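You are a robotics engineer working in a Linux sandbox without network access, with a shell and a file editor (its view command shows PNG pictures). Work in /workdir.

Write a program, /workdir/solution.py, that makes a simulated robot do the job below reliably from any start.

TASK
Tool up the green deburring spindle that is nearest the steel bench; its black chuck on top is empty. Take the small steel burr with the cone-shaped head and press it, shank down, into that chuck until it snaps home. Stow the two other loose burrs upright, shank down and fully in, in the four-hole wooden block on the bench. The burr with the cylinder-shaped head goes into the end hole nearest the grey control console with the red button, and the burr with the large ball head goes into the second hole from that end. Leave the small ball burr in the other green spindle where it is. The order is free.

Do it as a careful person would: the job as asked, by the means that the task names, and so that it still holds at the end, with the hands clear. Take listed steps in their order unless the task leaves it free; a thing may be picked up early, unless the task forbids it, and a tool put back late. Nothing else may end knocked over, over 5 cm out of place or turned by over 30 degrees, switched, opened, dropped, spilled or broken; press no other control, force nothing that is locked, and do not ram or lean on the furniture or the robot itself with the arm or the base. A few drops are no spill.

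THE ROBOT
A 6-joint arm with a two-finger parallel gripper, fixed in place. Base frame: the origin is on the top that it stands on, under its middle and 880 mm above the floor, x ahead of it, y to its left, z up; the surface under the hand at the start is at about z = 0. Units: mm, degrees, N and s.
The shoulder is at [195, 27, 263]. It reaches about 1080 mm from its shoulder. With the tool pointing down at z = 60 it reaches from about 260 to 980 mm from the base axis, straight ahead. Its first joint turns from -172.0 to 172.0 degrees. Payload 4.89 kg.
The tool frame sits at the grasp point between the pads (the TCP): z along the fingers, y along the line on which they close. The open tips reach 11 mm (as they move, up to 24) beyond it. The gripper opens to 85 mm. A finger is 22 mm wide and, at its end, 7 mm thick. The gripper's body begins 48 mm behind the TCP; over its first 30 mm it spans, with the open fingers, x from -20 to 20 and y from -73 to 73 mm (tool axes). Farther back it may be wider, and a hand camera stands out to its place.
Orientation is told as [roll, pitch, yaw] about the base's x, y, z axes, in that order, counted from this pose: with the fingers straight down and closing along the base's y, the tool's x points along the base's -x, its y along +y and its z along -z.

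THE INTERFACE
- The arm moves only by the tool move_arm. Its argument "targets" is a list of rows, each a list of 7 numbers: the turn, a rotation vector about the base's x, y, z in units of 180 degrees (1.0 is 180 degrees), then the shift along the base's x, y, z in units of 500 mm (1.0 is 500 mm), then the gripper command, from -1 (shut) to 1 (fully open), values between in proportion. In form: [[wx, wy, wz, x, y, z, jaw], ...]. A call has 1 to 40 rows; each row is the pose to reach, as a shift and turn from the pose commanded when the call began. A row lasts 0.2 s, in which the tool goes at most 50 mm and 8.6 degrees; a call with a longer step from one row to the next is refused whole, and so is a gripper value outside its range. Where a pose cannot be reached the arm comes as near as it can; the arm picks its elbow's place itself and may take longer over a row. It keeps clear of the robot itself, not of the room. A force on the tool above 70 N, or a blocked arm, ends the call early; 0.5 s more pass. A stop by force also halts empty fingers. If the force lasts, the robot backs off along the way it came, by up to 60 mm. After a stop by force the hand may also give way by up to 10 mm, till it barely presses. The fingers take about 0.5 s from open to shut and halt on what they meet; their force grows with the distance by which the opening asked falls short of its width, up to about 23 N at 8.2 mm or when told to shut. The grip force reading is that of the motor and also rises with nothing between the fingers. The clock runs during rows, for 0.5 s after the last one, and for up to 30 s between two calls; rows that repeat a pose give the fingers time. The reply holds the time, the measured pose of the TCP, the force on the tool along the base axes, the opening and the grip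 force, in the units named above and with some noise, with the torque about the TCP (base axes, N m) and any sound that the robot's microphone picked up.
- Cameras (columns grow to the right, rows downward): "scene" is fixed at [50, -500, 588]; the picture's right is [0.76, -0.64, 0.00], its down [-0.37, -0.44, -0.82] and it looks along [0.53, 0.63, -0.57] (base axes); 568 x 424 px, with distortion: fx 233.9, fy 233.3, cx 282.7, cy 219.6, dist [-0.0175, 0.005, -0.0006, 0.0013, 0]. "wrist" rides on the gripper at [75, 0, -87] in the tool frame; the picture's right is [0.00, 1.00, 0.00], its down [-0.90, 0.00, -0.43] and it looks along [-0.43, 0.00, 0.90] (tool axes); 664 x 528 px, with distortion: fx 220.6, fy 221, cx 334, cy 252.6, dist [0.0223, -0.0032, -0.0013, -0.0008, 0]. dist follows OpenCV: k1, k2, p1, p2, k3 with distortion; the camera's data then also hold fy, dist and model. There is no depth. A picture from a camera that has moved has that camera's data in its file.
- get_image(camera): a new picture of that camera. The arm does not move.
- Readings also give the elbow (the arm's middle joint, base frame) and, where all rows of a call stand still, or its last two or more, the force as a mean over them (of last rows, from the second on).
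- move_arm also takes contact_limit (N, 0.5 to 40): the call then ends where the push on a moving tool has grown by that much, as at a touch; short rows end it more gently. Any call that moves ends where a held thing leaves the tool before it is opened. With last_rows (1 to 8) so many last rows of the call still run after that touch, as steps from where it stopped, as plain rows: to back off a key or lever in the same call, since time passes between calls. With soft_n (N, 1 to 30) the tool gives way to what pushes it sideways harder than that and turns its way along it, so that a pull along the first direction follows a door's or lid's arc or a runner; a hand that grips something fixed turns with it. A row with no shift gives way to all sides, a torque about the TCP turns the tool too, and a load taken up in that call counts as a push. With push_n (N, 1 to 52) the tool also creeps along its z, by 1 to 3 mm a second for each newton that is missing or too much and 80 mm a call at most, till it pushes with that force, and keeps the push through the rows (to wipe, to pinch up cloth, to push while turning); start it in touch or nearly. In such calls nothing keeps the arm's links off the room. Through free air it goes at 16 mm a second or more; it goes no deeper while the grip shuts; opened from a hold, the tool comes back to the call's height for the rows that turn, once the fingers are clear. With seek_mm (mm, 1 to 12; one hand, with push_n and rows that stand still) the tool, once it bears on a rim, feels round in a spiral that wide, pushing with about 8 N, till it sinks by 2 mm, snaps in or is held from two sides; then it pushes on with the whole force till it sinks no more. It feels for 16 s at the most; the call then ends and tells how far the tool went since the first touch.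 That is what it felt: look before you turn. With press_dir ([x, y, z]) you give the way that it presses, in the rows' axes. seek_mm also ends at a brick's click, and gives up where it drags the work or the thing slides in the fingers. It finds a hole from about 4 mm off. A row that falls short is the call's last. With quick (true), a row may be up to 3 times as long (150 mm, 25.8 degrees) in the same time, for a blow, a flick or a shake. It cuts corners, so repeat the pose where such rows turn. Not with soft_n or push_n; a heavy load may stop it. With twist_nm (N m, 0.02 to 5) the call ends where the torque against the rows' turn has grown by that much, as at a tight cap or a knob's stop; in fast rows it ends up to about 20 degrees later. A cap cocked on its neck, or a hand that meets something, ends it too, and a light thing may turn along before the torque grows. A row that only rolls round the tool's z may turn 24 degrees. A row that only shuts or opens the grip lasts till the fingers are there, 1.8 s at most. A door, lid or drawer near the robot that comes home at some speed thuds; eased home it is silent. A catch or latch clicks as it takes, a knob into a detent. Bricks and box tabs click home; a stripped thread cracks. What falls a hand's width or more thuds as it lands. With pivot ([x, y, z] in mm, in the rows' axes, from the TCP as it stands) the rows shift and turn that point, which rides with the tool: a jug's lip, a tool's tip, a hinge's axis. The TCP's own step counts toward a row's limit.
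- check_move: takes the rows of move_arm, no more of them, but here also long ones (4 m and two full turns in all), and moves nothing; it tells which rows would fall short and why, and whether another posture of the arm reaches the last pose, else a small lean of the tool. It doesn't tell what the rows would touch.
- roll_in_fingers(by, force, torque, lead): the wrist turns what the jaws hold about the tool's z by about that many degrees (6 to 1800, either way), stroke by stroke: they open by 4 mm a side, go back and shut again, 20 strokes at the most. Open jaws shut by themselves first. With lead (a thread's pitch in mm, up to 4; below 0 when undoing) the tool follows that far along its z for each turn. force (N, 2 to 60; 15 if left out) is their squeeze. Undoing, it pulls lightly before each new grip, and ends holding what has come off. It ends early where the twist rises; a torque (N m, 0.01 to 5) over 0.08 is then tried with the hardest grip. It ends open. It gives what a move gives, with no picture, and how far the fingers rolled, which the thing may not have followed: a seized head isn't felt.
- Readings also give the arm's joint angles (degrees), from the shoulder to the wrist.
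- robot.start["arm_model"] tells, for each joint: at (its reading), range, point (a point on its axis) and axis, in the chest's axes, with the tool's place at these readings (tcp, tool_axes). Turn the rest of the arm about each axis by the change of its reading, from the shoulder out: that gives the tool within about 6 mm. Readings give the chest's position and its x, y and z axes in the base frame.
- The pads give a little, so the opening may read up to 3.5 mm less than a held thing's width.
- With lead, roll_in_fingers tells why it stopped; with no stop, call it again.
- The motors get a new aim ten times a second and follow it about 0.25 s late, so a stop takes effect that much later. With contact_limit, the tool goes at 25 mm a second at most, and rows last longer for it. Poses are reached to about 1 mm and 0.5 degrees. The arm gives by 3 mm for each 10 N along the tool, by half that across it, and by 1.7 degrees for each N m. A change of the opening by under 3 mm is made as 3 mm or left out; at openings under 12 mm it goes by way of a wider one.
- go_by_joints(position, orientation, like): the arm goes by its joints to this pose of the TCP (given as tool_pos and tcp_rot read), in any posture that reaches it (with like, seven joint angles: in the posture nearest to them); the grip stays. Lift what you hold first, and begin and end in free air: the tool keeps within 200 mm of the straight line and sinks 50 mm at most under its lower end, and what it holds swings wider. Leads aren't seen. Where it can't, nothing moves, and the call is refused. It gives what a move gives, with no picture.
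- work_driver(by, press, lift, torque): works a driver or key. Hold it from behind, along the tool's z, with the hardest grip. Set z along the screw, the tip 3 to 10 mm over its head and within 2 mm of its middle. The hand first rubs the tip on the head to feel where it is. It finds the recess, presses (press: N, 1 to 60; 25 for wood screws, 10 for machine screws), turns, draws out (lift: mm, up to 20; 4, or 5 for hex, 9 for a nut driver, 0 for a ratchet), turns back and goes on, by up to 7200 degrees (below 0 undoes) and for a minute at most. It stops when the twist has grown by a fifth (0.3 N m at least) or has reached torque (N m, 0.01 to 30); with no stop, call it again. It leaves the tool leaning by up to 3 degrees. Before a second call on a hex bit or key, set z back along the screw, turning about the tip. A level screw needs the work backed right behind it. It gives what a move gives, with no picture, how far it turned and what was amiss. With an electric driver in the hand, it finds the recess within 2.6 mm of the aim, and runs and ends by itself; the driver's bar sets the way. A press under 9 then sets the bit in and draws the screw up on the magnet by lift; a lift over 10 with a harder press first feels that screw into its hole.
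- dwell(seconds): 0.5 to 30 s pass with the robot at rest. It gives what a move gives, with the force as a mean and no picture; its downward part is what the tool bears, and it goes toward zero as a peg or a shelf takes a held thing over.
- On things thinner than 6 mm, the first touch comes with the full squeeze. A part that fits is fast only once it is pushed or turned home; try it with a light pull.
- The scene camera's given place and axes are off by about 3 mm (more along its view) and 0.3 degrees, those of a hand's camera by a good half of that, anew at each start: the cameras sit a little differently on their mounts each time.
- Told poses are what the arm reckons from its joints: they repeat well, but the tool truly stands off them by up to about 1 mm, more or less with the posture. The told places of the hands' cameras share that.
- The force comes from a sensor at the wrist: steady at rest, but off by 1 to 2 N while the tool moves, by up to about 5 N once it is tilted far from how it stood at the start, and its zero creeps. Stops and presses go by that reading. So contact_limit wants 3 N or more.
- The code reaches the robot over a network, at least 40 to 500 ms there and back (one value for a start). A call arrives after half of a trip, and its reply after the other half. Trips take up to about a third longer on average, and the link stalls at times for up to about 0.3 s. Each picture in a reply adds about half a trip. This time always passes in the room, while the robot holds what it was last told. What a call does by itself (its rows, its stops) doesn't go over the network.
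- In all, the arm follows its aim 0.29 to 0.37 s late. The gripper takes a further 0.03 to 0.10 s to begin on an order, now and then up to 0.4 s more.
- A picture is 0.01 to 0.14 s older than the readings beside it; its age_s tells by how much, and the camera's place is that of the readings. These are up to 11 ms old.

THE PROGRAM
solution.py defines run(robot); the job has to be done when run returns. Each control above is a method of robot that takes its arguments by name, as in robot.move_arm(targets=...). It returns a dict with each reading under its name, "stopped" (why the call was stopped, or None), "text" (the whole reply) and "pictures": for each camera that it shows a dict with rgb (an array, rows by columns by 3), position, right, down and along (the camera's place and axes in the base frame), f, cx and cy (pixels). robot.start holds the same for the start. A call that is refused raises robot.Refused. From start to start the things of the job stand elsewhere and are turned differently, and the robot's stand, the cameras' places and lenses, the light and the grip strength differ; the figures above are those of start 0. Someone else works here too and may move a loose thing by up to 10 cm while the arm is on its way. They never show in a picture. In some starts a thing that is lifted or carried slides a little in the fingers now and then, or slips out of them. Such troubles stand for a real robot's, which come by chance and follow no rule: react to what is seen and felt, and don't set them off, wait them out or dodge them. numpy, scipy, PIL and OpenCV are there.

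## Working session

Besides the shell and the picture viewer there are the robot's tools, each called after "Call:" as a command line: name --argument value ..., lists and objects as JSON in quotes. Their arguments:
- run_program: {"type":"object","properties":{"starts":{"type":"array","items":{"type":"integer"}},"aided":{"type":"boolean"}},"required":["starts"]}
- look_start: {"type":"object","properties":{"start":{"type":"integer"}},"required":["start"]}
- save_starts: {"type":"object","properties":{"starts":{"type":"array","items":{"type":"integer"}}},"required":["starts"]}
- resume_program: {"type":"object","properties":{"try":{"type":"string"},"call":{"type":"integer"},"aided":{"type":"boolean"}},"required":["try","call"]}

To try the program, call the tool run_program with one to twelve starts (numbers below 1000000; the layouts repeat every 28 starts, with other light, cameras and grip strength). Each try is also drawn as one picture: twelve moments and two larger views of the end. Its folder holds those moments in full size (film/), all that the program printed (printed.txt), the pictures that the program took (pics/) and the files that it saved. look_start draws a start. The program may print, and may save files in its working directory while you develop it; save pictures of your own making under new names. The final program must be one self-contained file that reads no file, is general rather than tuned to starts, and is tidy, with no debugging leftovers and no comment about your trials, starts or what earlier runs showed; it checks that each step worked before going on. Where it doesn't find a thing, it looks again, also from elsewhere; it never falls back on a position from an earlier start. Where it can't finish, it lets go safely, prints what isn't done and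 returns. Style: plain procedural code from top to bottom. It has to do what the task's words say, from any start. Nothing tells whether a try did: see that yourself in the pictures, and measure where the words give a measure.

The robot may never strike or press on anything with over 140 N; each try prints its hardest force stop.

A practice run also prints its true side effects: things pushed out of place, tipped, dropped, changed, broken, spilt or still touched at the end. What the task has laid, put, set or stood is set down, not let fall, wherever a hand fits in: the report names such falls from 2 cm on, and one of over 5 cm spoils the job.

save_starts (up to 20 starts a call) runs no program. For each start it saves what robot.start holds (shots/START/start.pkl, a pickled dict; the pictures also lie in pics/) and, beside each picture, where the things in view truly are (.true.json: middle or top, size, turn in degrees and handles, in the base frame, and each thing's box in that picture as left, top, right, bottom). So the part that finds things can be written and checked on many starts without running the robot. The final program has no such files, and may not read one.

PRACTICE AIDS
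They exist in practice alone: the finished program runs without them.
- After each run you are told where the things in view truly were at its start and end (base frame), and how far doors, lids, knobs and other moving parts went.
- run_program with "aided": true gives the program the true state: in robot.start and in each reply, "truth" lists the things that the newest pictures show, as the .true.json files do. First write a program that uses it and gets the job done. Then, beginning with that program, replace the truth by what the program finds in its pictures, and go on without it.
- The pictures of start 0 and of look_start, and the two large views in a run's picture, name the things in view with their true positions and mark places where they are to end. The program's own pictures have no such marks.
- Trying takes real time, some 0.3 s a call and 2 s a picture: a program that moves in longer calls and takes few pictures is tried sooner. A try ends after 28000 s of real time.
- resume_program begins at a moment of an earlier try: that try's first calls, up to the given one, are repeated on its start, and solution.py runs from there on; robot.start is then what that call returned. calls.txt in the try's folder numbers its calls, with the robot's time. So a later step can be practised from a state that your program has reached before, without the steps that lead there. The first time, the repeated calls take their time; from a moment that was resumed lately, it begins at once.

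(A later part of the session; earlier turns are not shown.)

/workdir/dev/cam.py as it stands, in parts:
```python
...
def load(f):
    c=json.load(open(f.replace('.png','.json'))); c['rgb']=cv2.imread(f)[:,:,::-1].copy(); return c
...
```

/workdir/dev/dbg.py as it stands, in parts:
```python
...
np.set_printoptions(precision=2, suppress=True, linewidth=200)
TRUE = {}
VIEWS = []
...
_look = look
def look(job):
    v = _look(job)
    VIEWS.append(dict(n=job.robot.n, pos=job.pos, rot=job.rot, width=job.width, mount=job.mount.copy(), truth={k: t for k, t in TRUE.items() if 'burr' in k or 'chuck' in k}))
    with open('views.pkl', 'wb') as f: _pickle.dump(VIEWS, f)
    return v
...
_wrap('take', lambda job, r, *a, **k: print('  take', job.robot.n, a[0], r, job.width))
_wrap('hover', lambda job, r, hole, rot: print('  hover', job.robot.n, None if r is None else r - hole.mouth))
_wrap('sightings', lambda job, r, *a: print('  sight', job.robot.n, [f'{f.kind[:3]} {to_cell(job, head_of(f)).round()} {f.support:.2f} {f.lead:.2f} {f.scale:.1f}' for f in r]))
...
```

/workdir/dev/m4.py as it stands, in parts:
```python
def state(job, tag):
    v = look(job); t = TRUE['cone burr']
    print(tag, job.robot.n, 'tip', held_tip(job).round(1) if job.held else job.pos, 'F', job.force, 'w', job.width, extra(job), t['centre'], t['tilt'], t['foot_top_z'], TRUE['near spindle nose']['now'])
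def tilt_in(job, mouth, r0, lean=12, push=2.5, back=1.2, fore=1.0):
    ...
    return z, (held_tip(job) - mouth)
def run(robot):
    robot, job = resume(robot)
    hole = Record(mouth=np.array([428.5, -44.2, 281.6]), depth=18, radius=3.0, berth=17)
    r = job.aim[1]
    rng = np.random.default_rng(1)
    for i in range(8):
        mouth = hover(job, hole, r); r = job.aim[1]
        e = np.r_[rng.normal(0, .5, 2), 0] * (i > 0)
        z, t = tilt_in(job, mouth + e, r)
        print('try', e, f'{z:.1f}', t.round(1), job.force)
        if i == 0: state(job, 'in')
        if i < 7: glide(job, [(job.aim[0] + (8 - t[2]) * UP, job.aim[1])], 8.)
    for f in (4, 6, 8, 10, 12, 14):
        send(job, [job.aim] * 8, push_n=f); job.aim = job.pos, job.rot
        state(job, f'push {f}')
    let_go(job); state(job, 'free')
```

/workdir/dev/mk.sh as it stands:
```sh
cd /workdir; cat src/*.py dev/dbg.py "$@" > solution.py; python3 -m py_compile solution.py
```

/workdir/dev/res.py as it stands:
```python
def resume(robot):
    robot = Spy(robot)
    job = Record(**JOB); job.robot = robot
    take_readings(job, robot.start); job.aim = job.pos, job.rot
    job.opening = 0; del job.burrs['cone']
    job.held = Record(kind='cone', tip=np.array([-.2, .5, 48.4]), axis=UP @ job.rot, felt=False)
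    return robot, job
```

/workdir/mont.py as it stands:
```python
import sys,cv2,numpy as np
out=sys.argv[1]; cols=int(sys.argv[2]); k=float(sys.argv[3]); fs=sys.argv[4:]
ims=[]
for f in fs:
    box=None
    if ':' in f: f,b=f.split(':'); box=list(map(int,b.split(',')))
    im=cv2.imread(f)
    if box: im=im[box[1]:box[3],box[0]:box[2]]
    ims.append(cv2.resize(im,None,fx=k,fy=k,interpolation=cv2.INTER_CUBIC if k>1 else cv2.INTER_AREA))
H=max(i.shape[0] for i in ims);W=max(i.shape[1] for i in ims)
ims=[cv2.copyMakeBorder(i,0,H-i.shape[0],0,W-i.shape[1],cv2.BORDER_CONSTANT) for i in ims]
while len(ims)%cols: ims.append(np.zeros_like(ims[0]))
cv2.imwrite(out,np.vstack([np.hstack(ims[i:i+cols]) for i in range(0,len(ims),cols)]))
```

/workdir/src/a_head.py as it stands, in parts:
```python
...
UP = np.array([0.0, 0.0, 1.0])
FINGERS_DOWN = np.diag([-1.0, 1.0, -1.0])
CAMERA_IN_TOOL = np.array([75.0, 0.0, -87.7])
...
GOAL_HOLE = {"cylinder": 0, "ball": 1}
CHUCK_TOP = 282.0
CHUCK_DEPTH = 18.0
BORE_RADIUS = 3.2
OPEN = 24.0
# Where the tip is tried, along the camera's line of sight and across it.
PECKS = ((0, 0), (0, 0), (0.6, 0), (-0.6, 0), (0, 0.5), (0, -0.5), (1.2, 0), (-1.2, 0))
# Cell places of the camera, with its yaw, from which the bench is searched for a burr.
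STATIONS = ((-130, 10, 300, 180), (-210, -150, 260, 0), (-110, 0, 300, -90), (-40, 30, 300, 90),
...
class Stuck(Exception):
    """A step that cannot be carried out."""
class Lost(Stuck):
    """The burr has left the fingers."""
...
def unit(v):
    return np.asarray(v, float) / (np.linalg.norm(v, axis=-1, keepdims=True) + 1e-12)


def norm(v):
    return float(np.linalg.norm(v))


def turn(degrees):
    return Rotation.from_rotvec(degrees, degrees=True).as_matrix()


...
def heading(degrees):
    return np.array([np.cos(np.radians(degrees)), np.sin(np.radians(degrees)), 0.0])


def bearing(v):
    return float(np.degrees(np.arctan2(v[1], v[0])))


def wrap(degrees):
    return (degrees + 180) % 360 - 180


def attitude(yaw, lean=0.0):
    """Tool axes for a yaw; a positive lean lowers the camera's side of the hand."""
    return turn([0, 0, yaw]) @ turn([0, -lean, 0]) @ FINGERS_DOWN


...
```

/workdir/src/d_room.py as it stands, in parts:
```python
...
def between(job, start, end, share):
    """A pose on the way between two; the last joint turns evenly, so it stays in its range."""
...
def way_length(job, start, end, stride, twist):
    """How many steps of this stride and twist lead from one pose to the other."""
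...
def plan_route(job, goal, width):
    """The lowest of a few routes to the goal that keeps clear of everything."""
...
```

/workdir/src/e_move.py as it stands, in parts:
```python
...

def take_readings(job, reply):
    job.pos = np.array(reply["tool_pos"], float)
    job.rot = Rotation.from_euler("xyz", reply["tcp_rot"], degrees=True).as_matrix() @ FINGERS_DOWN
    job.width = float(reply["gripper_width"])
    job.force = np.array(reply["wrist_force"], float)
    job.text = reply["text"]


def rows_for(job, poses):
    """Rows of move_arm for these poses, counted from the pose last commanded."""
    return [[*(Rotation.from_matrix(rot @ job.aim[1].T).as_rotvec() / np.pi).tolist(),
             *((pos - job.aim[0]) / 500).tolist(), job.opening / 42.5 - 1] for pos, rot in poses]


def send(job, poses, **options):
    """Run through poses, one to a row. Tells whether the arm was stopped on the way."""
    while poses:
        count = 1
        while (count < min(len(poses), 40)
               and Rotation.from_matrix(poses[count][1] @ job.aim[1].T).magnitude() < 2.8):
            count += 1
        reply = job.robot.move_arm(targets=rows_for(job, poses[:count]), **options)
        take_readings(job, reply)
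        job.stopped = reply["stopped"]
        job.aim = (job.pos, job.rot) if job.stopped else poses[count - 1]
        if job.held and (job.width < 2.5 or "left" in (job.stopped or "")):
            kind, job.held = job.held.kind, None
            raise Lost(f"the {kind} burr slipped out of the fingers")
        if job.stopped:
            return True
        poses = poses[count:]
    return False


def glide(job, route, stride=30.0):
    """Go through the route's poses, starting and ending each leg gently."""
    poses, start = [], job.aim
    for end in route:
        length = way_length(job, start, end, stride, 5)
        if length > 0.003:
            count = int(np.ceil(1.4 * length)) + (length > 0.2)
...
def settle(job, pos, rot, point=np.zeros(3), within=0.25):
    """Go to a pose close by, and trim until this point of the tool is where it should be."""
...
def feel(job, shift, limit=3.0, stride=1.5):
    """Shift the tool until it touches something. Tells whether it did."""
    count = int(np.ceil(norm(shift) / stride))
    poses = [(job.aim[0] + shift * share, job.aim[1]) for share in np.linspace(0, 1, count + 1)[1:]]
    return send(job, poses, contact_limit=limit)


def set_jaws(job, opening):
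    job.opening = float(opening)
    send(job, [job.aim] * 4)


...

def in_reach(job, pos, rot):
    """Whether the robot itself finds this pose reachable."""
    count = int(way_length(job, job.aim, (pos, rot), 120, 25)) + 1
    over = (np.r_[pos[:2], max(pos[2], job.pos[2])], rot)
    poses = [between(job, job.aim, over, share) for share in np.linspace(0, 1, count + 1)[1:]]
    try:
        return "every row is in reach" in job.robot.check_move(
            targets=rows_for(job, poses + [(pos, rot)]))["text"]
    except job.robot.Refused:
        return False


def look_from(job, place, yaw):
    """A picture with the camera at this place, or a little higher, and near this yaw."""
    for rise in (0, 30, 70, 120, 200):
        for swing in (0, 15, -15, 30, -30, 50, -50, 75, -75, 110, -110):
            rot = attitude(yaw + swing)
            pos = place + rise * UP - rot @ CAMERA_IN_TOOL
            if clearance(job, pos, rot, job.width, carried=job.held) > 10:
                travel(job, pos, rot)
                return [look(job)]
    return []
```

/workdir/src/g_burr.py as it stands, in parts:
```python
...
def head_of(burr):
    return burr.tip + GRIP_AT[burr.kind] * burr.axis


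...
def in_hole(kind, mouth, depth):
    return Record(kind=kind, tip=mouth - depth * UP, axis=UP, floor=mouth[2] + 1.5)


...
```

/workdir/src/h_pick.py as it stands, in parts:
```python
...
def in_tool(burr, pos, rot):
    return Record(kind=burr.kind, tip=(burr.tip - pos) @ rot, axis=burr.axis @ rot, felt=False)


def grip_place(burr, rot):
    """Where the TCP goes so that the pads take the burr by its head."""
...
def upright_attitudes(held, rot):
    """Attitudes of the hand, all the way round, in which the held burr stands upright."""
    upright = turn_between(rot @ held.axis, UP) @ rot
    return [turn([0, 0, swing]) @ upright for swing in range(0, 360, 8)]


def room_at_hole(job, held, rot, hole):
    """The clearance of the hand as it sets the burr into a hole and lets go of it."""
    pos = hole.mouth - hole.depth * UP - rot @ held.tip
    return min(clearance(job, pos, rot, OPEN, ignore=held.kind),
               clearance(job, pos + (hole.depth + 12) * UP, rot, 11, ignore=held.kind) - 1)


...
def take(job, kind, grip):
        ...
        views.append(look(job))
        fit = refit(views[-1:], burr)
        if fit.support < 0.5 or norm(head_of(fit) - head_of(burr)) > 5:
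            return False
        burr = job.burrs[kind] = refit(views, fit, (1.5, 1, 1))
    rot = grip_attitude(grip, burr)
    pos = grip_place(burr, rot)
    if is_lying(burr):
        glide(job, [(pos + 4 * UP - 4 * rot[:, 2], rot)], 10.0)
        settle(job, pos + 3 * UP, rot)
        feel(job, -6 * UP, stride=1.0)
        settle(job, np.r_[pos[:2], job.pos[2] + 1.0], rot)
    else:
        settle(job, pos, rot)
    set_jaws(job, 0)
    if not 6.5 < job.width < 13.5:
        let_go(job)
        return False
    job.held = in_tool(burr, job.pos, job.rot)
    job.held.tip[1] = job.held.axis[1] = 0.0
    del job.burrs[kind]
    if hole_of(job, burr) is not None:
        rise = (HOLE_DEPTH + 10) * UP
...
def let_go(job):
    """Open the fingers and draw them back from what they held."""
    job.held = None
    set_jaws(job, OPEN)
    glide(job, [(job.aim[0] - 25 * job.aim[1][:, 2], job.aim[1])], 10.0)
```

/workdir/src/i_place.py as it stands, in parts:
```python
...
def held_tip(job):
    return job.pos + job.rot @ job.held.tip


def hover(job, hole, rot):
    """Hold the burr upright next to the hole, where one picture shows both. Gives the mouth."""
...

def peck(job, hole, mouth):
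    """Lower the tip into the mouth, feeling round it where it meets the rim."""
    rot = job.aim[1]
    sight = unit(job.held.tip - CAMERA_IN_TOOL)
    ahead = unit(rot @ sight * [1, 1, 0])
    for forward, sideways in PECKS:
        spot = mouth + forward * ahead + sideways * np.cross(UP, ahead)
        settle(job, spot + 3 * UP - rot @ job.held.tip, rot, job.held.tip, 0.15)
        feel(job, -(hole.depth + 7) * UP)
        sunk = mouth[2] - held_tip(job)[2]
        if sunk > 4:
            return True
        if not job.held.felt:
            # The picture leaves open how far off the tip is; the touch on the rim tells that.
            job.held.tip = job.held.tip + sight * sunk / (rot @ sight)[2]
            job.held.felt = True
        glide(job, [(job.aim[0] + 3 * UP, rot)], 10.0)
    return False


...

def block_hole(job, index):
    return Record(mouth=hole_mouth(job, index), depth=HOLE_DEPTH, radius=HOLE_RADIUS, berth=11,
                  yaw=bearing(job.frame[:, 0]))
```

View /workdir/runs/018_start0/film.png

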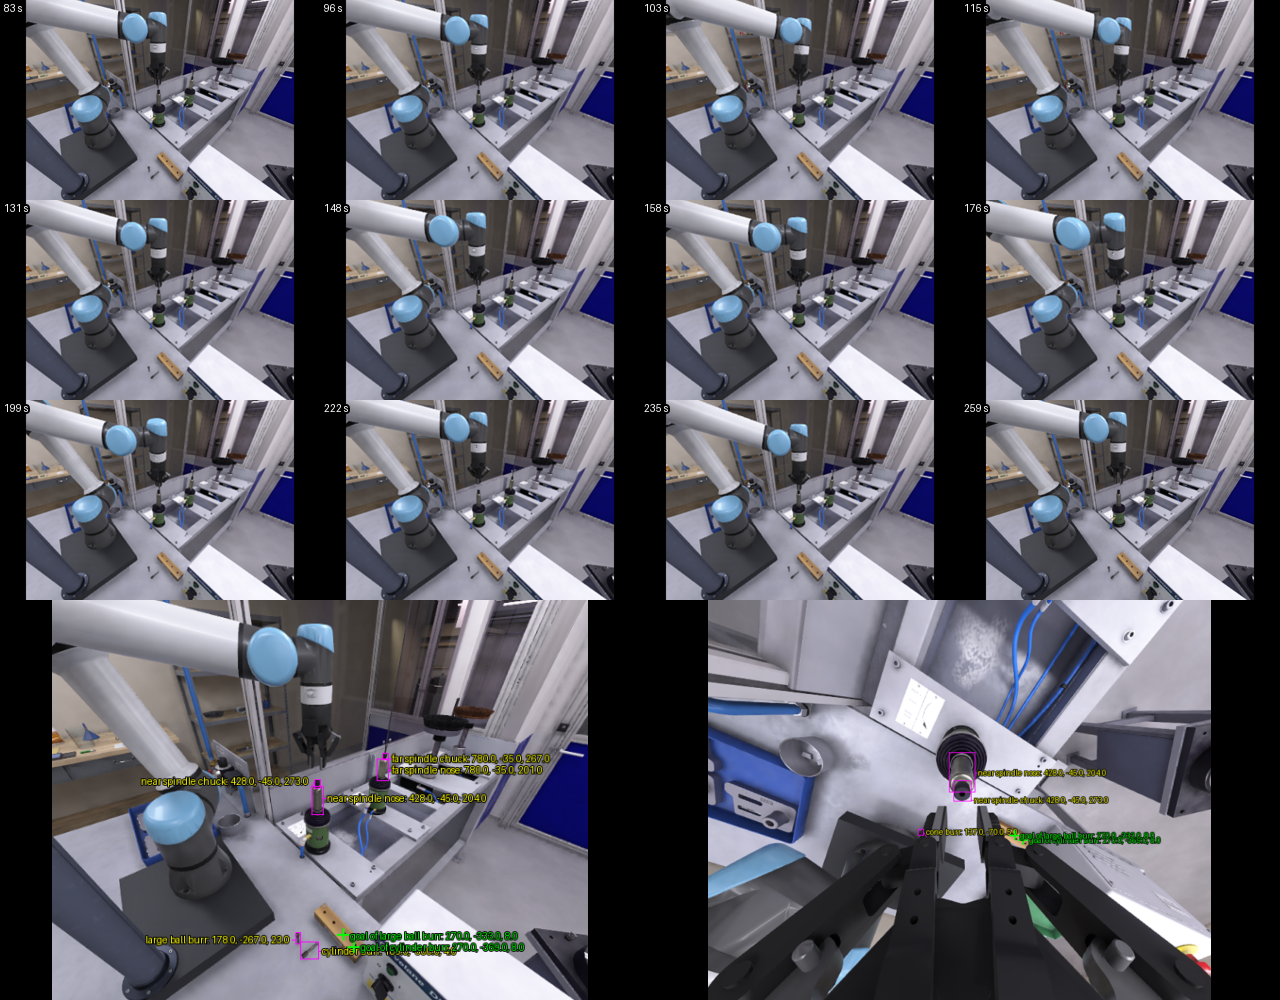

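```bash
cd /workdir; ls runs/018_start0/pics | head -4;  ls runs/018_start0/film; sed -n '1p;36,40p;108,118p' runs/018_start0/calls.txt; sed -n '1p;36,40p' runs/017_start0/calls.txt
```

```text
145_wrist.json
145_wrist.png
147_wrist.json
147_wrist.png
00_83s.png
01_96s.png
02_103s.png
03_115s.png
04_131s.png
05_148s.png
06_158s.png
07_176s.png
08_199s.png
09_222s.png
10_235s.png
11_259s.png
1 4.0 s move_arm
36 83.0 s get_image
37 84.5 s move_arm
38 85.6 s move_arm
39 85.7 s get_image
40 87.8 s move_arm
108 198.6 s move_arm
109 198.7 s get_image
110 201.1 s move_arm
111 203.0 s move_arm
112 205.1 s move_arm
113 206.6 s move_arm
114 208.7 s move_arm
115 210.4 s move_arm
116 211.7 s move_arm
117 211.8 s get_image
118 213.2 s move_arm
1 4.0 s move_arm
36 83.0 s get_image
37 84.5 s move_arm
38 85.6 s move_arm
39 85.7 s get_image
40 87.8 s move_arm
```

```bash
cd /workdir; python3 - <<'E'
s=open('dev/m4.py').read()
s=s[:s.index('def run')]
s+='''
def run(robot):
    robot, job = resume(robot)
    hole = Record(mouth=np.array([428.2, -44.2, 281.6]), depth=18, radius=3.0, berth=17)
    r = job.aim[1]
    for i in range(8):
        mouth = hover(job, hole, r); r = job.aim[1]
        z, t = tilt_in(job, mouth, r)
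        print('try', f'{z:.1f}', t.round(1), job.force)
        if t[2] < -3: break
        glide(job, [(job.aim[0] + (8 - t[2]) * UP, job.aim[1])], 8.)
    for f in (4, 4, 6, 8, 10):
        send(job, [job.aim] * 10, push_n=f, press_dir=[0, 0, -1]); job.aim = job.pos, job.rot
        state(job, f'push {f}')
    def tug():
        p = job.aim[0]
        for i in range(1, 4):
            send(job, [(p + i * UP, job.aim[1])] * 3); state(job, 'pull')
        send(job, [(p + 1 * UP, job.aim[1]), (p, job.aim[1]), (p, job.aim[1])])
    tug()
    let_go(job); state(job, 'free')
    r = attitude(-150); c = np.array([428.1, -44.2, 0])
    glide(job, [(c + 350 * UP + 3.5 * r[:, 1], r)], 10.)
    set_jaws(job, 0)
    feel(job, -20 * UP)
    for f in (6, 12, 18, 24, 30, 36):
        send(job, [job.aim] * 8, push_n=f); job.aim = job.pos, job.rot
        state(job, f'top {f}')
    glide(job, [(c + 345 * UP, r)], 10.); set_jaws(job, 24)
    glide(job, [(c + (298.6 + 15) * UP, r)], 10.); set_jaws(job, 0)
    tug()
    let_go(job); state(job, 'free')
'''
open('dev/m4.py','w').write(s)
E
dev/mk.sh dev/job012.py dev/res.py dev/m4.py
```

```text
(no output)
```

Call:
resume_program --try "012_start0" --call 37 --aided true

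```text
start 0: the program ran to its end; ended at 156 s after 54 calls; force stops 0; side effects: none; picture: runs/019_start0/film.png
truly, at the start (base frame, mm): near spindle chuck middle [428.0, -44.0, 273.0], turned to 0.0 degrees (shut 0.0, open 360.0); cylinder burr middle [189.0, -300.0, 4.0], turned -90.0 degrees; fourth burr hole top [270.0, -369.0, 8.0], turned -90.0 degrees; large ball burr middle [178.0, -267.0, 23.0], turned 109.0 degrees; third burr hole top [270.0, -333.0, 8.0], turned -90.0 degrees; near spindle switch middle [219.0, -465.0, 110.0], turned to 0.0 degrees (shut 0.0, open 80.0); far spindle switch middle [219.0, -540.0, 110.0], turned to 0.0 degrees (shut 0.0, open 80.0); near brush switch middle [219.0, -615.0, 110.0], turned to 0.0 degrees (shut 0.0, open 80.0); console emergency stop button middle [300.0, -750.0, 250.0], slid to 0.0 (shut 0.0, open 6.0); cone burr middle [270.0, -261.0, 33.0], turned -90.0 degrees; far brush switch middle [219.0, -690.0, 110.0], turned to 0.0 degrees (shut 0.0, open 80.0); near spindle nose middle [428.0, -44.0, 204.0], turned to 0.0 degrees (shut -4.0, open 4.0)
truly, at the end (base frame, mm): near spindle chuck middle [428.0, -45.0, 273.0], turned to 0.7 degrees (shut 0.0, open 360.0); cylinder burr middle [189.0, -300.0, 4.0], turned -90.0 degrees; fourth burr hole top [270.0, -369.0, 8.0], turned -90.0 degrees; large ball burr middle [178.0, -267.0, 23.0], turned 109.0 degrees; third burr hole top [270.0, -333.0, 8.0], turned -90.0 degrees; cone burr middle [428.0, -45.0, 289.0], turned -87.0 degrees; near spindle nose middle [428.0, -45.0, 204.0], turned to 0.0 degrees (shut -4.0, open 4.0); far spindle chuck middle [780.0, -35.0, 267.0], turned to 0.0 degrees (shut 0.0, open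 360.0); far spindle nose middle [780.0, -35.0, 201.0], turned to 0.0 degrees (shut -4.0, open 4.0); far spindle air hose middle [573.0, -104.0, -93.0]
truly, parts that move: near spindle chuck turns from 0 (shut) to 360 (open) degrees: 0 at the start, 0 to 0.7 on the way, 0.7 at the end; near spindle switch turns from 0 (shut) to 80 (open) degrees: 0 at the start, 0 to 0 on the way, 0 at the end; far spindle switch turns from 0 (shut) to 80 (open) degrees: 0 at the start, 0 to 0 on the way, 0 at the end; near brush switch turns from 0 (shut) to 80 (open) degrees: 0 at the start, 0 to 0 on the way, 0 at the end; console emergency stop button slides from 0 (shut) to 6 (open) mm: 0 at the start, 0 to 0 on the way, 0 at the end; far brush switch turns from 0 (shut) to 80 (open) degrees: 0 at the start, 0 to 0 on the way, 0 at the end; near spindle nose turns from -4 (shut) to 4 (open) degrees: 0 at the start, -0.9 to 0.4 on the way, 0 at the end; far spindle chuck turns from 0 (shut) to 360 (open) degrees: 0 at the start, 0 to 0 on the way, 0 at the end
9 tip [428.7 -44.1 264.4] F [-0.3  0.   3.4] w 10.9 ['mean force: [-0.17, 0.0, 2.03]'] [428.0, -44.0, 290.0] 1 [265.0, 315.0] 0.0
push 6 11 tip [428.9 -44.2 264.4] F [-0.5  0.2  5.7] w 10.9 ['mean force: [-0.6, 0.24, 5.37]'] [429.0, -45.0, 290.0] 1 [265.0, 315.0] 0.1
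push 8 13 tip [428.6 -43.9 264.3] F [-0.2 -0.2  8. ] w 10.9 ['mean force: [-0.14, -0.23, 7.8]'] [428.0, -44.0, 290.0] 1 [264.0, 315.0] -0.1
push 10 15 tip [428.9 -44.1 264.3] F [-0.2 -0.4  8.2] w 10.9 ['mean force: [-0.66, -0.03, 9.57]'] [429.0, -44.0, 290.0] 1 [264.0, 315.0] -0.0
pull 17 tip [428.9 -44.1 264.3] F [-0.6 -0.2  5.6] w 10.9 ['mean force: [-0.51, -0.36, 6.55]'] [429.0, -44.0, 290.0] 1 [265.0, 315.0] -0.0
pull 19 tip [429.  -44.1 264.3] F [-0.5 -0.5  5.6] w 10.9 ['mean force: [-0.64, -0.32, 5.59]'] [429.0, -44.0, 290.0] 1 [265.0, 315.0] -0.0
pull 21 tip [428.6 -43.9 264.4] F [-0.1 -0.4  0.9] w 10.9 ['mean force: [-0.14, -0.59, 1.32]'] [428.0, -44.0, 290.0] 1 [265.0, 315.0] -0.1
free 25 tip [428.2 -44.9 334.7] F [-0.1 -0.5  0.1] w 24.0 [] [428.0, -44.0, 290.0] 0 [265.0, 315.0] -0.0
  feel 28 True pos [430.2 -47.4 338.8] F [ 0.1 -0.4  0.7] []
top 6 30 tip [430.2 -47.2 338.7] F [ 0.4 -0.4  5.4] w 0.0 ['mean force: [0.03, -0.38, 5.45]'] [428.0, -44.0, 290.0] 0 [265.0, 315.0] -0.0
top 12 32 tip [430.7 -47.9 338.5] F [-0.4 -0.2 10.1] w 0.0 ['mean force: [-0.12, -0.31, 11.05]'] [428.0, -45.0, 290.0] 1 [264.0, 315.0] 0.1
top 18 34 tip [430.6 -47.5 337.5] F [-0.8 -0.6 18.1] w 0.0 ['mean force: [-0.6, -0.28, 16.68]', 'heard: snap'] [429.0, -45.0, 289.0] 0 [263.0, 314.0] 0.0
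top 24 36 tip [430.9 -48.  337.5] F [-1.4  0.  23.2] w 0.0 ['mean force: [-1.13, 0.14, 23.04]'] [429.0, -45.0, 289.0] 0 [263.0, 314.0] 0.2
top 30 38 tip [430.8 -48.1 337.4] F [-1.4  0.4 30.2] w 0.0 ['mean force: [-1.45, 0.35, 29.25]'] [429.0, -45.0, 289.0] 1 [263.0, 314.0] 0.3
top 36 40 tip [431.8 -48.5 337.3] F [-2.   0.2 37.5] w 0.0 ['mean force: [-1.99, 0.28, 35.45]'] [429.0, -46.0, 289.0] 1 [263.0, 314.0] 0.4
pull 46 tip [426.3 -44.  299.7] F [ 1.1 -2.3  0.6] w 17.9 ['mean force: [1.16, -2.4, 0.51]'] [427.0, -43.0, 289.0] 1 [263.0, 314.0] -0.5
pull 48 tip [425.9 -43.8 299.7] F [ 2.3 -3.  -2.4] w 17.9 ['mean force: [2.03, -2.86, -2.08]'] [427.0, -43.0, 289.0] 1 [263.0, 314.0] -0.6
pull 50 tip [426.1 -44.  299.7] F [ 1.8 -2.6 -5.7] w 17.9 ['mean force: [1.96, -2.7, -5.13]'] [427.0, -43.0, 289.0] 1 [263.0, 314.0] -0.6
free 54 tip [426.2 -43.5 324.3] F [ 0.1 -0.6  0.2] w 23.7 [] [428.0, -45.0, 289.0] 0 [264.0, 314.0] 0.0
```

```bash
cd /workdir; head -12 $(ls -d runs/* | tail -1)/printed.txt
```

```text
  gauge 2 True tip [-0.1  0.6 48.6] tilt 0.2 w 10.9 err [-0.3 -0.  -0.2] 1
  hover 2 [-0.08  0.11  0.  ]
  feel 4 True tip [426.8 -45.3 281.4] F [ 0.2 -0.6  0.5] []
try -0.2 [ 0.6  0.3 -4.8] [-0.4 -0.2  0.5]
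push 4 7 tip [428.3 -43.6 269.3] F [ 0.1 -0.4  0.9] w 10.9 ['mean force: [-0.04, -0.15, 0.85]'] [428.0, -44.0, 294.0] 1 [269.0, 319.0] 0.0
push 4 9 tip [428.7 -44.1 264.4] F [-0.3  0.   3.4] w 10.9 ['mean force: [-0.17, 0.0, 2.03]'] [428.0, -44.0, 290.0] 1 [265.0, 315.0] 0.0
push 6 11 tip [428.9 -44.2 264.4] F [-0.5  0.2  5.7] w 10.9 ['mean force: [-0.6, 0.24, 5.37]'] [429.0, -45.0, 290.0] 1 [265.0, 315.0] 0.1
push 8 13 tip [428.6 -43.9 264.3] F [-0.2 -0.2  8. ] w 10.9 ['mean force: [-0.14, -0.23, 7.8]'] [428.0, -44.0, 290.0] 1 [264.0, 315.0] -0.1
push 10 15 tip [428.9 -44.1 264.3] F [-0.2 -0.4  8.2] w 10.9 ['mean force: [-0.66, -0.03, 9.57]'] [429.0, -44.0, 290.0] 1 [264.0, 315.0] -0.0
pull 17 tip [428.9 -44.1 264.3] F [-0.6 -0.2  5.6] w 10.9 ['mean force: [-0.51, -0.36, 6.55]'] [429.0, -44.0, 290.0] 1 [265.0, 315.0] -0.0
pull 19 tip [429.  -44.1 264.3] F [-0.5 -0.5  5.6] w 10.9 ['mean force: [-0.64, -0.32, 5.59]'] [429.0, -44.0, 290.0] 1 [265.0, 315.0] -0.0
pull 21 tip [428.6 -43.9 264.4] F [-0.1 -0.4  0.9] w 10.9 ['mean force: [-0.14, -0.59, 1.32]'] [428.0, -44.0, 290.0] 1 [265.0, 315.0] -0.1
```

```bash
cd /workdir; python3 - <<'E'
s=open('src/e_move.py').read()
old=s[s.index("def take_readings"):s.index("def look(job)")]
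new='''def take_readings(job, reply):
    job.pos = np.array(reply["tool_pos"], float)
    job.rot = Rotation.from_euler("xyz", reply["tcp_rot"], degrees=True).as_matrix() @ FINGERS_DOWN
    job.width = float(reply["gripper_width"])
    job.force = np.array(reply["wrist_force"], float)
    job.text = reply["text"]
    job.stopped = reply["stopped"]


def rows_for(job, poses):
    """Rows of move_arm for these poses, counted from the pose last commanded."""
    return [[*(Rotation.from_matrix(rot @ job.aim[1].T).as_rotvec() / np.pi).tolist(),
             *((pos - job.aim[0]) / 500).tolist(), job.opening / 42.5 - 1] for pos, rot in poses]


def send(job, poses, **options):
    """Run through poses, one to a row. Tells whether the arm was stopped on the way."""
    while poses:
        count = 1
        while (count < min(len(poses), 40)
               and Rotation.from_matrix(poses[count][1] @ job.aim[1].T).magnitude() < 2.8):
            count += 1
        take_readings(job, job.robot.move_arm(targets=rows_for(job, poses[:count]), **options))
        job.aim = (job.pos, job.rot) if job.stopped else poses[count - 1]
        if job.held and (job.width < 2.5 or "left" in (job.stopped or "")):
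            kind, job.held = job.held.kind, None
            raise Lost(f"the {kind} burr slipped out of the fingers")
        if job.stopped:
            return True
        poses = poses[count:]
    return False


def glide(job, route, stride=30.0):
    """Go through the route's poses in free air, starting and ending each leg gently."""
    poses, start = [], job.aim
    for end in route:
        length = way_length(job, start, end, stride, 5)
        if length > 0.003:
            count = int(np.ceil(1.4 * length)) + (length > 0.2)
            steps = np.linspace(0, 1, count + 1)[1:]
            poses += [between(job, start, end, share)
                      for share in steps - 0.35 * np.sin(2 * np.pi * steps) / (2 * np.pi)]
            start = end
    if send(job, poses + [route[-1]]):
        raise Stuck(f"the arm was stopped: {job.stopped}")
    if norm(job.pos - job.aim[0]) > 1.2:
        job.aim = job.pos, job.rot


def travel(job, pos, rot):
    """Go to a pose by a clear route."""
    glide(job, plan_route(job, (pos, rot), job.width), 22.0 if job.held else 32.0)


def land(job, pos, rot, point, within=0.4):
    """Bring a point of the tool to its place; the joints stick, so each try starts from aside."""
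    goal = pos + rot @ point
    for attempt in range(4):
        aside = [(pos + 3 * heading(100 * attempt) + 2 * UP, rot)] * bool(attempt)
        glide(job, aside + [(pos, rot)], 10.0)
        miss = goal - job.pos - job.rot @ point
        if norm(miss[:2]) < within:
            return
        pos = job.aim[0] + 0.5 * miss


def feel(job, shift, limit=3.0, stride=1.5):
    """Shift the tool until it touches something. Tells whether it did."""
    (pos, rot), way = job.aim, unit(shift)
    shares = np.linspace(0, 1, int(np.ceil(norm(shift) / stride)) + 1)[1:]
    touched = send(job, [(pos + shift * share, rot) for share in shares], contact_limit=limit)
    if touched:
        job.aim = pos + ((job.pos - pos) @ way) * way, rot
    return touched


def bear_down(job, poses, push, zero):
    """Run through poses while pushing straight down; zero is the force read in free air."""
    send(job, poses, push_n=float(max(push + zero, 1.0)), press_dir=[0, 0, -1])
    give = ARM_GIVE * max(job.force[2] - zero, 0)
    job.aim = np.r_[job.aim[0][:2], job.pos[2] - give], job.aim[1]


def set_jaws(job, opening):
    if opening != job.opening:
        job.opening = float(opening)
        send(job, [job.aim] * 4)


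'''
s=s.replace(old,new)
old=s[s.index("def in_reach"):s.index("def look_from")]
s=s.replace(old,'')
open('src/e_move.py','w').write(s)

s=open('src/a_head.py').read()
old=s[s.index("# Where the tip is tried"):s.index("# Cell places of the camera")]
s=s.replace(old,"ARM_GIVE = 0.35\n")
s=s.replace("CHUCK_TOP = 282.0\nCHUCK_DEPTH = 18.0\nBORE_RADIUS = 3.2","CHUCK_TOP = 281.6\nCHUCK_DEPTH = 17.2\nBORE_RADIUS = 3.0")
open('src/a_head.py','w').write(s)

s=open('src/h_pick.py').read()
s=s.replace('''        glide(job, [(pos + 4 * UP - 4 * rot[:, 2], rot)], 10.0)
        settle(job, pos + 3 * UP, rot)
        feel(job, -6 * UP, stride=1.0)
        settle(job, np.r_[pos[:2], job.pos[2] + 1.0], rot)
    else:
        settle(job, pos, rot)
''','''        glide(job, [(pos + 3 * UP, rot)], 10.0)
        feel(job, -6 * UP, stride=1.0)
        floor = job.pos[2]
        for _ in range(3):
            if job.pos[2] < floor + 0.4:
                send(job, [(job.aim[0] + 0.8 * UP, rot)] * 2)
    else:
        land(job, pos, rot, rot.T @ (head_of(burr) - pos), 0.6)
''')
open('src/h_pick.py','w').write(s)

s=open('src/i_place.py').read()
old=s[s.index("def peck"):s.index("def block_hole")]
new='''def depth_in(job, mouth):
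    return mouth[2] - held_tip(job)[2]


def lower_straight(job, hole, mouth):
    """Lower the upright burr into the mouth. A touch on the rim tells how far off the tip is."""
    rot = job.aim[1]
    land(job, mouth + 3 * UP - rot @ job.held.tip, rot, job.held.tip)
    feel(job, -(hole.depth + 7) * UP)
    if abs(depth_in(job, mouth)) < 3.5:
        sight = job.held.tip - CAMERA_IN_TOOL
        job.held.tip = job.held.tip + sight * depth_in(job, mouth) / (rot @ sight)[2]
        job.held.felt = True


def tilt_in(job, mouth, rot, side, lean=15, back=1.2, fore=1.5, push=2.5):
    """Dip the edge of the tilted tip into the mouth, slide it to the wall and bring it upright."""
    def pose(ahead, height, tilt):
        tilted = turn(tilt * np.cross(UP, side)) @ rot
        return mouth + ahead * side + height * UP - tilted @ job.held.tip, tilted
    glide(job, [(job.aim[0] + 3 * UP, job.aim[1])], 10.0)
    land(job, *pose(-back, 3, lean), job.held.tip, 0.5)
    zero = job.force[2]
    feel(job, -6 * UP, 2.5, 1.0)
    height = -depth_in(job, mouth)
    poses = [pose(ahead, height, lean) for ahead in np.linspace(-back, fore, 6)]
    poses += [pose(fore * (1 - share ** 2), height, lean * (1 - share))
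              for share in np.linspace(0, 1, 12)]
    bear_down(job, poses + poses[-1:] * 4, push, zero)


def sink(job, hole, mouth):
    """Guide a shank that has entered down to the bottom, giving way to what pushes it aside."""
    for _ in range(6):
        if depth_in(job, mouth) > hole.depth - 1:
            break
        before, free = depth_in(job, mouth), job.force.copy()
        feel(job, -(hole.depth + 3 - before) * UP, 5.0)
        aside = (job.force - free) * [1, 1, 0]
        if depth_in(job, mouth) < hole.depth - 1:
            send(job, [(job.aim[0] + 0.7 * unit(aside) + 0.5 * UP, job.aim[1])] * 2)


def insert(job, hole):
    """Bring the held burr's shank into the hole, as far as it goes under a light push."""
    tried = []
    for attempt in range(10):
        choices = []
        for rot in upright_attitudes(job.held, job.rot):
            yaw = bearing(rot[:, 1]) - 90
            merit = min(room_at_hole(job, job.held, rot, hole), 8)
            if merit > 0:
                merit -= 0.03 * abs(wrap(yaw - hole.yaw))
                choices.append((merit - sum(abs(wrap(yaw - other)) < 20 for other in tried), yaw, rot))
        if not choices:
            break
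        _, yaw, rot = max(choices, key=lambda choice: choice[0])
        tried.append(yaw)
        mouth = hover(job, hole, rot)
        if mouth is None:
            continue
        rot = job.aim[1]
        lower_straight(job, hole, mouth)
        if abs(depth_in(job, mouth)) < 3.5:
            # Tilting swivels the burr a little, so the side is the one that turns it back.
            tilt_in(job, mouth, rot, heading(yaw) * (-1 if job.held.axis[0] < 0.02 else 1))
        if depth_in(job, mouth) > 3:
            sink(job, hole, mouth)
            if depth_in(job, mouth) > hole.depth / 2:
                return
        glide(job, [(job.aim[0] + (depth_in(job, mouth) + 12) * UP, job.aim[1])], 8.0)
    raise Stuck(f"the {job.held.kind} burr did not go into its hole")


'''
s=s.replace(old,new)
open('src/i_place.py','w').write(s)
E
cat > dev/m4.py <<'E'
def run(robot):
    robot, job = resume(robot)
    hole = Record(mouth=np.array([428.2, -44.2, 281.6]), depth=17.2, radius=3.0, berth=17)
    r0 = r = attitude(-150)
    side = -heading(-150); lat = np.cross(UP, side)
    for kw in (dict(lean=12, back=1.2, fore=1.0), dict(lean=15, back=1.2, fore=2), dict(lean=22, back=1.5, fore=1.5), dict(lean=22, back=1.5, fore=2.5, push=2)):
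        res = []
        for a, b in ((0, .7), (0, -.7), (.7, 0), (-.7, 0), (0, 1.2), (0, -1.2)):
            e = a * side + b * lat
            for i in range(6):
                mouth = hover(job, hole, r); r = job.aim[1]
                if i: e = 0 * e; 
                glide(job, [(mouth + e + 2 * UP - r @ job.held.tip, r)], 10.)
                tilt_in(job, mouth + e, r, side * (-1) ** (i > 1), **kw)
                d = depth_in(job, mouth)
                res.append(f'{"" if i else " |"}{d:.1f}')
                if d > 3: break
                glide(job, [(job.aim[0] + (8 + d) * UP, job.aim[1])], 8.)
            sink(job, hole, mouth); res.append(f'>{depth_in(job, mouth):.1f}')
            held = job.held; let_go(job)
            b = in_hole('cone', hole.mouth, 17.2)
            glide(job, [(grip_place(b, r0), r0)], 10.); set_jaws(job, 0); job.held = in_tool(b, job.pos, job.rot); job.held.tip[1] = 0
            glide(job, [(job.aim[0] + 28 * UP, r0)], 8.); r = r0
        print('RES', kw, *res)
E
dev/mk.sh dev/job012.py dev/res.py dev/m4.py
sed -i 's/^    print(f.  gauge/    QUIET or print(f'"'"'  gauge/; s/^    print(f.  feel/    QUIET or print(f'"'"'  feel/' dev/dbg.py; sed -i "s/lambda job, r, hole, rot: print/lambda job, r, hole, rot: QUIET or print/; s/^TRUE = {}/TRUE = {}; QUIET = False/" dev/dbg.py; echo "QUIET = True" >> dev/m4.py; dev/mk.sh dev/job012.py dev/res.py dev/m4.py
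```

```text
(no output)
```

Call:
resume_program --try "012_start0" --call 37 --aided true

```text
start 0: the program crashed; ended at 601 s after 291 calls; force stops 0; side effects: burr cone tipped; picture: runs/020_start0/film.png
truly, at the start (base frame, mm): near spindle chuck middle [428.0, -44.0, 273.0], turned to 0.0 degrees (shut 0.0, open 360.0); cylinder burr middle [189.0, -300.0, 4.0], turned -90.0 degrees; fourth burr hole top [270.0, -369.0, 8.0], turned -90.0 degrees; large ball burr middle [178.0, -267.0, 23.0], turned 109.0 degrees; third burr hole top [270.0, -333.0, 8.0], turned -90.0 degrees; near spindle switch middle [219.0, -465.0, 110.0], turned to 0.0 degrees (shut 0.0, open 80.0); far spindle switch middle [219.0, -540.0, 110.0], turned to 0.0 degrees (shut 0.0, open 80.0); near brush switch middle [219.0, -615.0, 110.0], turned to 0.0 degrees (shut 0.0, open 80.0); console emergency stop button middle [300.0, -750.0, 250.0], slid to 0.0 (shut 0.0, open 6.0); cone burr middle [270.0, -261.0, 33.0], turned -90.0 degrees; far brush switch middle [219.0, -690.0, 110.0], turned to 0.0 degrees (shut 0.0, open 80.0); near spindle nose middle [428.0, -44.0, 204.0], turned to 0.0 degrees (shut -4.0, open 4.0)
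truly, at the end (base frame, mm): near spindle chuck middle [428.0, -45.0, 273.0], turned to 27.9 degrees (shut 0.0, open 360.0); cylinder burr middle [189.0, -300.0, 4.0], turned -90.0 degrees; fourth burr hole top [270.0, -369.0, 8.0], turned -90.0 degrees; large ball burr middle [178.0, -267.0, 23.0], turned 109.0 degrees; third burr hole top [270.0, -333.0, 8.0], turned -90.0 degrees; near spindle nose middle [428.0, -45.0, 204.0], turned to 0.0 degrees (shut -4.0, open 4.0); far spindle chuck middle [780.0, -35.0, 267.0], turned to 0.0 degrees (shut 0.0, open 360.0); far spindle nose middle [780.0, -35.0, 201.0], turned to 0.0 degrees (shut -4.0, open 4.0)
truly, parts that move: near spindle chuck turns from 0 (shut) to 360 (open) degrees: 0 at the start, 0 to 29.8 on the way, 27.9 at the end; near spindle switch turns from 0 (shut) to 80 (open) degrees: 0 at the start, 0 to 0 on the way, 0 at the end; far spindle switch turns from 0 (shut) to 80 (open) degrees: 0 at the start, 0 to 0 on the way, 0 at the end; near brush switch turns from 0 (shut) to 80 (open) degrees: 0 at the start, 0 to 0 on the way, 0 at the end; console emergency stop button slides from 0 (shut) to 6 (open) mm: 0 at the start, 0 to 0 on the way, 0 at the end; far brush switch turns from 0 (shut) to 80 (open) degrees: 0 at the start, 0 to 0 on the way, 0 at the end; near spindle nose turns from -4 (shut) to 4 (open) degrees: 0 at the start, -0.2 to 0.2 on the way, 0 at the end; far spindle chuck turns from 0 (shut) to 360 (open) degrees: 0 at the start, 0 to 0 on the way, 0 at the end
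RES {'lean': 12, 'back': 1.2, 'fore': 1.0}  |0.3 0.5 0.9 6.8 >17.8  |0.1 6.7 >17.0  |0.6 4.3 >17.3  |6.1 >17.3  |0.3 5.6 >17.6  |5.1 >17.2
Traceback (most recent call last):
  File "solution.py", line 1399, in run
    glide(job, [(job.aim[0] + 28 * UP, r0)], 8.); r = r0
    ~~~~~^^^^^^^^^^^^^^^^^^^^^^^^^^^^^^^^^^^^^^^
  File "solution.py", line 568, in glide
    if send(job, poses + [route[-1]]):
       ~~~~^^^^^^^^^^^^^^^^^^^^^^^^^^
  File "solution.py", line 550, in send
    raise Lost(f"the {kind} burr slipped out of the fingers")
<run_path>.Lost: the cone burr slipped out of the fingers
```

```bash
cd /workdir/runs/020_start0/pics; python3 /workdir/mont.py /tmp/a.png 8 2 $(ls *wrist.png | sort -n | tail -16 | sed 's/$/:285,215,385,345/'); cd /workdir; python3 - <<'E'
import pickle
V=pickle.load(open('/workdir/runs/020_start0/views.pkl','rb'))
for v in V[-16:]:
    t=v['truth']['cone burr']; print(v['n'],v['width'],v['pos'],t['centre'],t['tilt'],t['yaw'],((t['centre']-v['pos'])@v['rot']).round(1))
E
```

```text
171 10.4 [416.9 -51.2 344. ] [418.0, -50.0, 321.0] 0 -78.0 [-1.1  0.4 23. ]
185 10.4 [419.3 -49.4 344.5] [419.0, -49.0, 321.0] 2 -78.0 [-0.1 -0.4 23.5]
187 10.4 [419.4 -49.6 344.5] [420.0, -49.0, 321.0] 1 -78.0 [ 0.5  0.5 23.5]
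201 10.4 [419.7 -48.9 344.1] [420.0, -49.0, 320.0] 1 -78.0 [ 0.1  0.2 24.1]
210 10.4 [419.5 -48.7 344.8] [419.0, -49.0, 321.0] 4 -78.0 [-0.9  0.3 23.8]
212 10.4 [417.8 -50.2 344.7] [419.0, -49.0, 321.0] 0 -78.0 [-0.6 -0.3 23.8]
220 10.4 [417.3 -50.4 344.9] [419.0, -50.0, 321.0] 3 -78.0 [-0.7  0.7 23.9]
222 10.4 [415.9 -50.8 345. ] [418.0, -50.0, 322.0] 0 -78.0 [-1.2  0.4 23.1]
230 10.4 [416.8 -51.1 345.1] [419.0, -50.0, 322.0] 2 -78.0 [-1.1  0.3 23.2]
232 10.4 [417.1 -51.  345.2] [419.0, -50.0, 322.0] 0 -78.0 [-0.6  0.4 23.3]
242 10.4 [417.4 -50.2 344.1] [419.0, -49.0, 321.0] 1 -78.0 [-0.8  0.  23.2]
250 10.4 [416.9 -50.4 345. ] [419.0, -49.0, 322.0] 3 -78.0 [ 0.1  0.3 23.1]
252 10.4 [418.8 -48.9 345.1] [420.0, -48.0, 322.0] 0 -78.0 [ 0.2  0.5 23.1]
277 9.9 [419.4 -49.5 344.5] [421.0, -49.0, 338.0] 1 -79.0 [1.6 0.4 6.5]
279 9.9 [413.4 -53.1 345. ] [416.0, -52.0, 339.0] 15 -79.0 [1.1 0.5 6.5]
281 9.9 [412.  -52.4 344.7] [415.0, -51.0, 339.0] 15 -79.0 [1.7 0.6 6.3]
```

View /tmp/a.png

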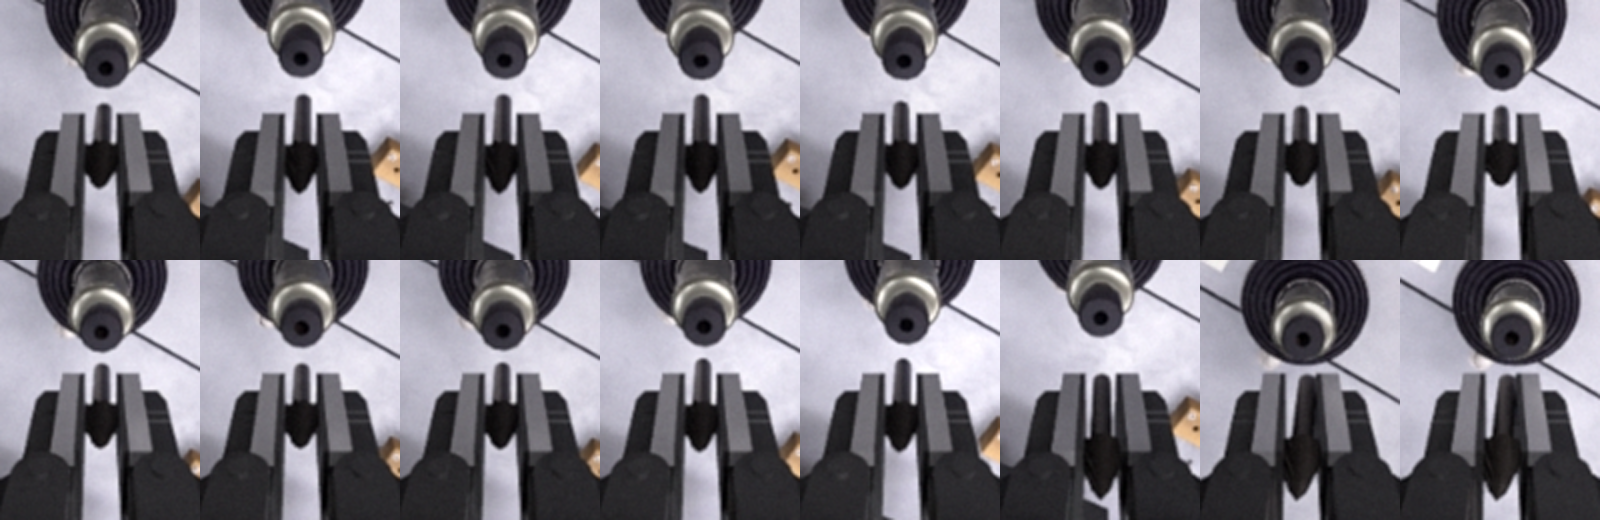

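```bash
cd /workdir; python3 - <<'E'
s=open('src/i_place.py').read()
old=s[s.index("def lower_straight"):s.index("def sink")]
new='''def lower_straight(job, mouth):
    """Lower the upright burr into the mouth. A touch on the rim tells how far off the tip is."""
    rot = job.aim[1]
    land(job, mouth + 3 * UP - rot @ job.held.tip, rot, job.held.tip)
    if feel(job, -7.5 * UP, 2.5, 0.7):
        sight = job.held.tip - CAMERA_IN_TOOL
        job.held.tip = job.held.tip + sight * depth_in(job, mouth) / (rot @ sight)[2]
        job.held.felt = True


def tilt_in(job, mouth, rot, side, lean=26, back=0.7, fore=0.3, push=2.5):
    """Dip the edge of the tilted tip into the mouth and bring the burr upright under a push."""
    def pose(ahead, height, tilt):
        tilted = turn(tilt * np.cross(UP, side)) @ rot
        return mouth + ahead * side + height * UP - tilted @ job.held.tip, tilted
    glide(job, [(job.aim[0] + 4 * UP, job.aim[1])], 10.0)
    land(job, *pose(-back, 3, lean), job.held.tip, 0.4)
    zero = job.force[2]
    feel(job, -6 * UP, 2.5, 0.6)
    height = -depth_in(job, mouth)
    job.dbg = (held_tip(job) - mouth) @ np.column_stack([side, np.cross(UP, side), UP])
    poses = [pose(-back + (back + fore) * min(2 * share, 1), height, lean * (1 - share))
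             for share in np.linspace(0, 1, 20)]
    bear_down(job, poses[:1] * 3 + poses + poses[-1:] * 5, push, zero)


'''
s=s.replace(old,new).replace("lower_straight(job, hole, mouth)","lower_straight(job, mouth)")
open('src/i_place.py','w').write(s)
E
cat > dev/m4.py <<'E'
QUIET = True
def run(robot):
    robot, job = resume(robot)
    hole = Record(mouth=np.array([428.2, -44.2, 281.6]), depth=17.2, radius=3.0, berth=17)
    r0 = r = attitude(-150)
    for kw in (dict(lean=26, back=.7, fore=.3), dict(lean=20, back=.6, fore=0, push=3), dict(lean=32, back=.9, fore=0.3, push=2)):
        print(kw)
        for a, b in ((0, 0), (0, .5), (0, -.5), (.5, 0), (-.5, 0), (0, .9), (0, -.9)):
            mouth = hover(job, hole, r); r = job.aim[1]
            sg = 1 if job.held.axis[0] < 0 else -1
            side = -heading(-150) * sg; lat = np.cross(UP, side)
            ax = np.degrees(job.held.axis[:2])
            lower_straight(job, mouth); d0 = depth_in(job, mouth)
            if d0 > 2: glide(job, [(job.aim[0] + d0 * UP, job.aim[1])], 8.)
            e = a * side + b * lat
            tilt_in(job, mouth + e, r, side, **kw)
            d = depth_in(job, mouth)
            print(f'{sg:2d} sw', ax.round(), 'straight' * int(d0 > 2), 'land', (job.dbg + [a, b, 0]).round(1), f'-> {d:.1f}', job.force)
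            glide(job, [(job.aim[0] + (8 + d) * UP, job.aim[1])], 8.)
E
dev/mk.sh dev/job012.py dev/res.py dev/m4.py
```

```text
(no output)
```

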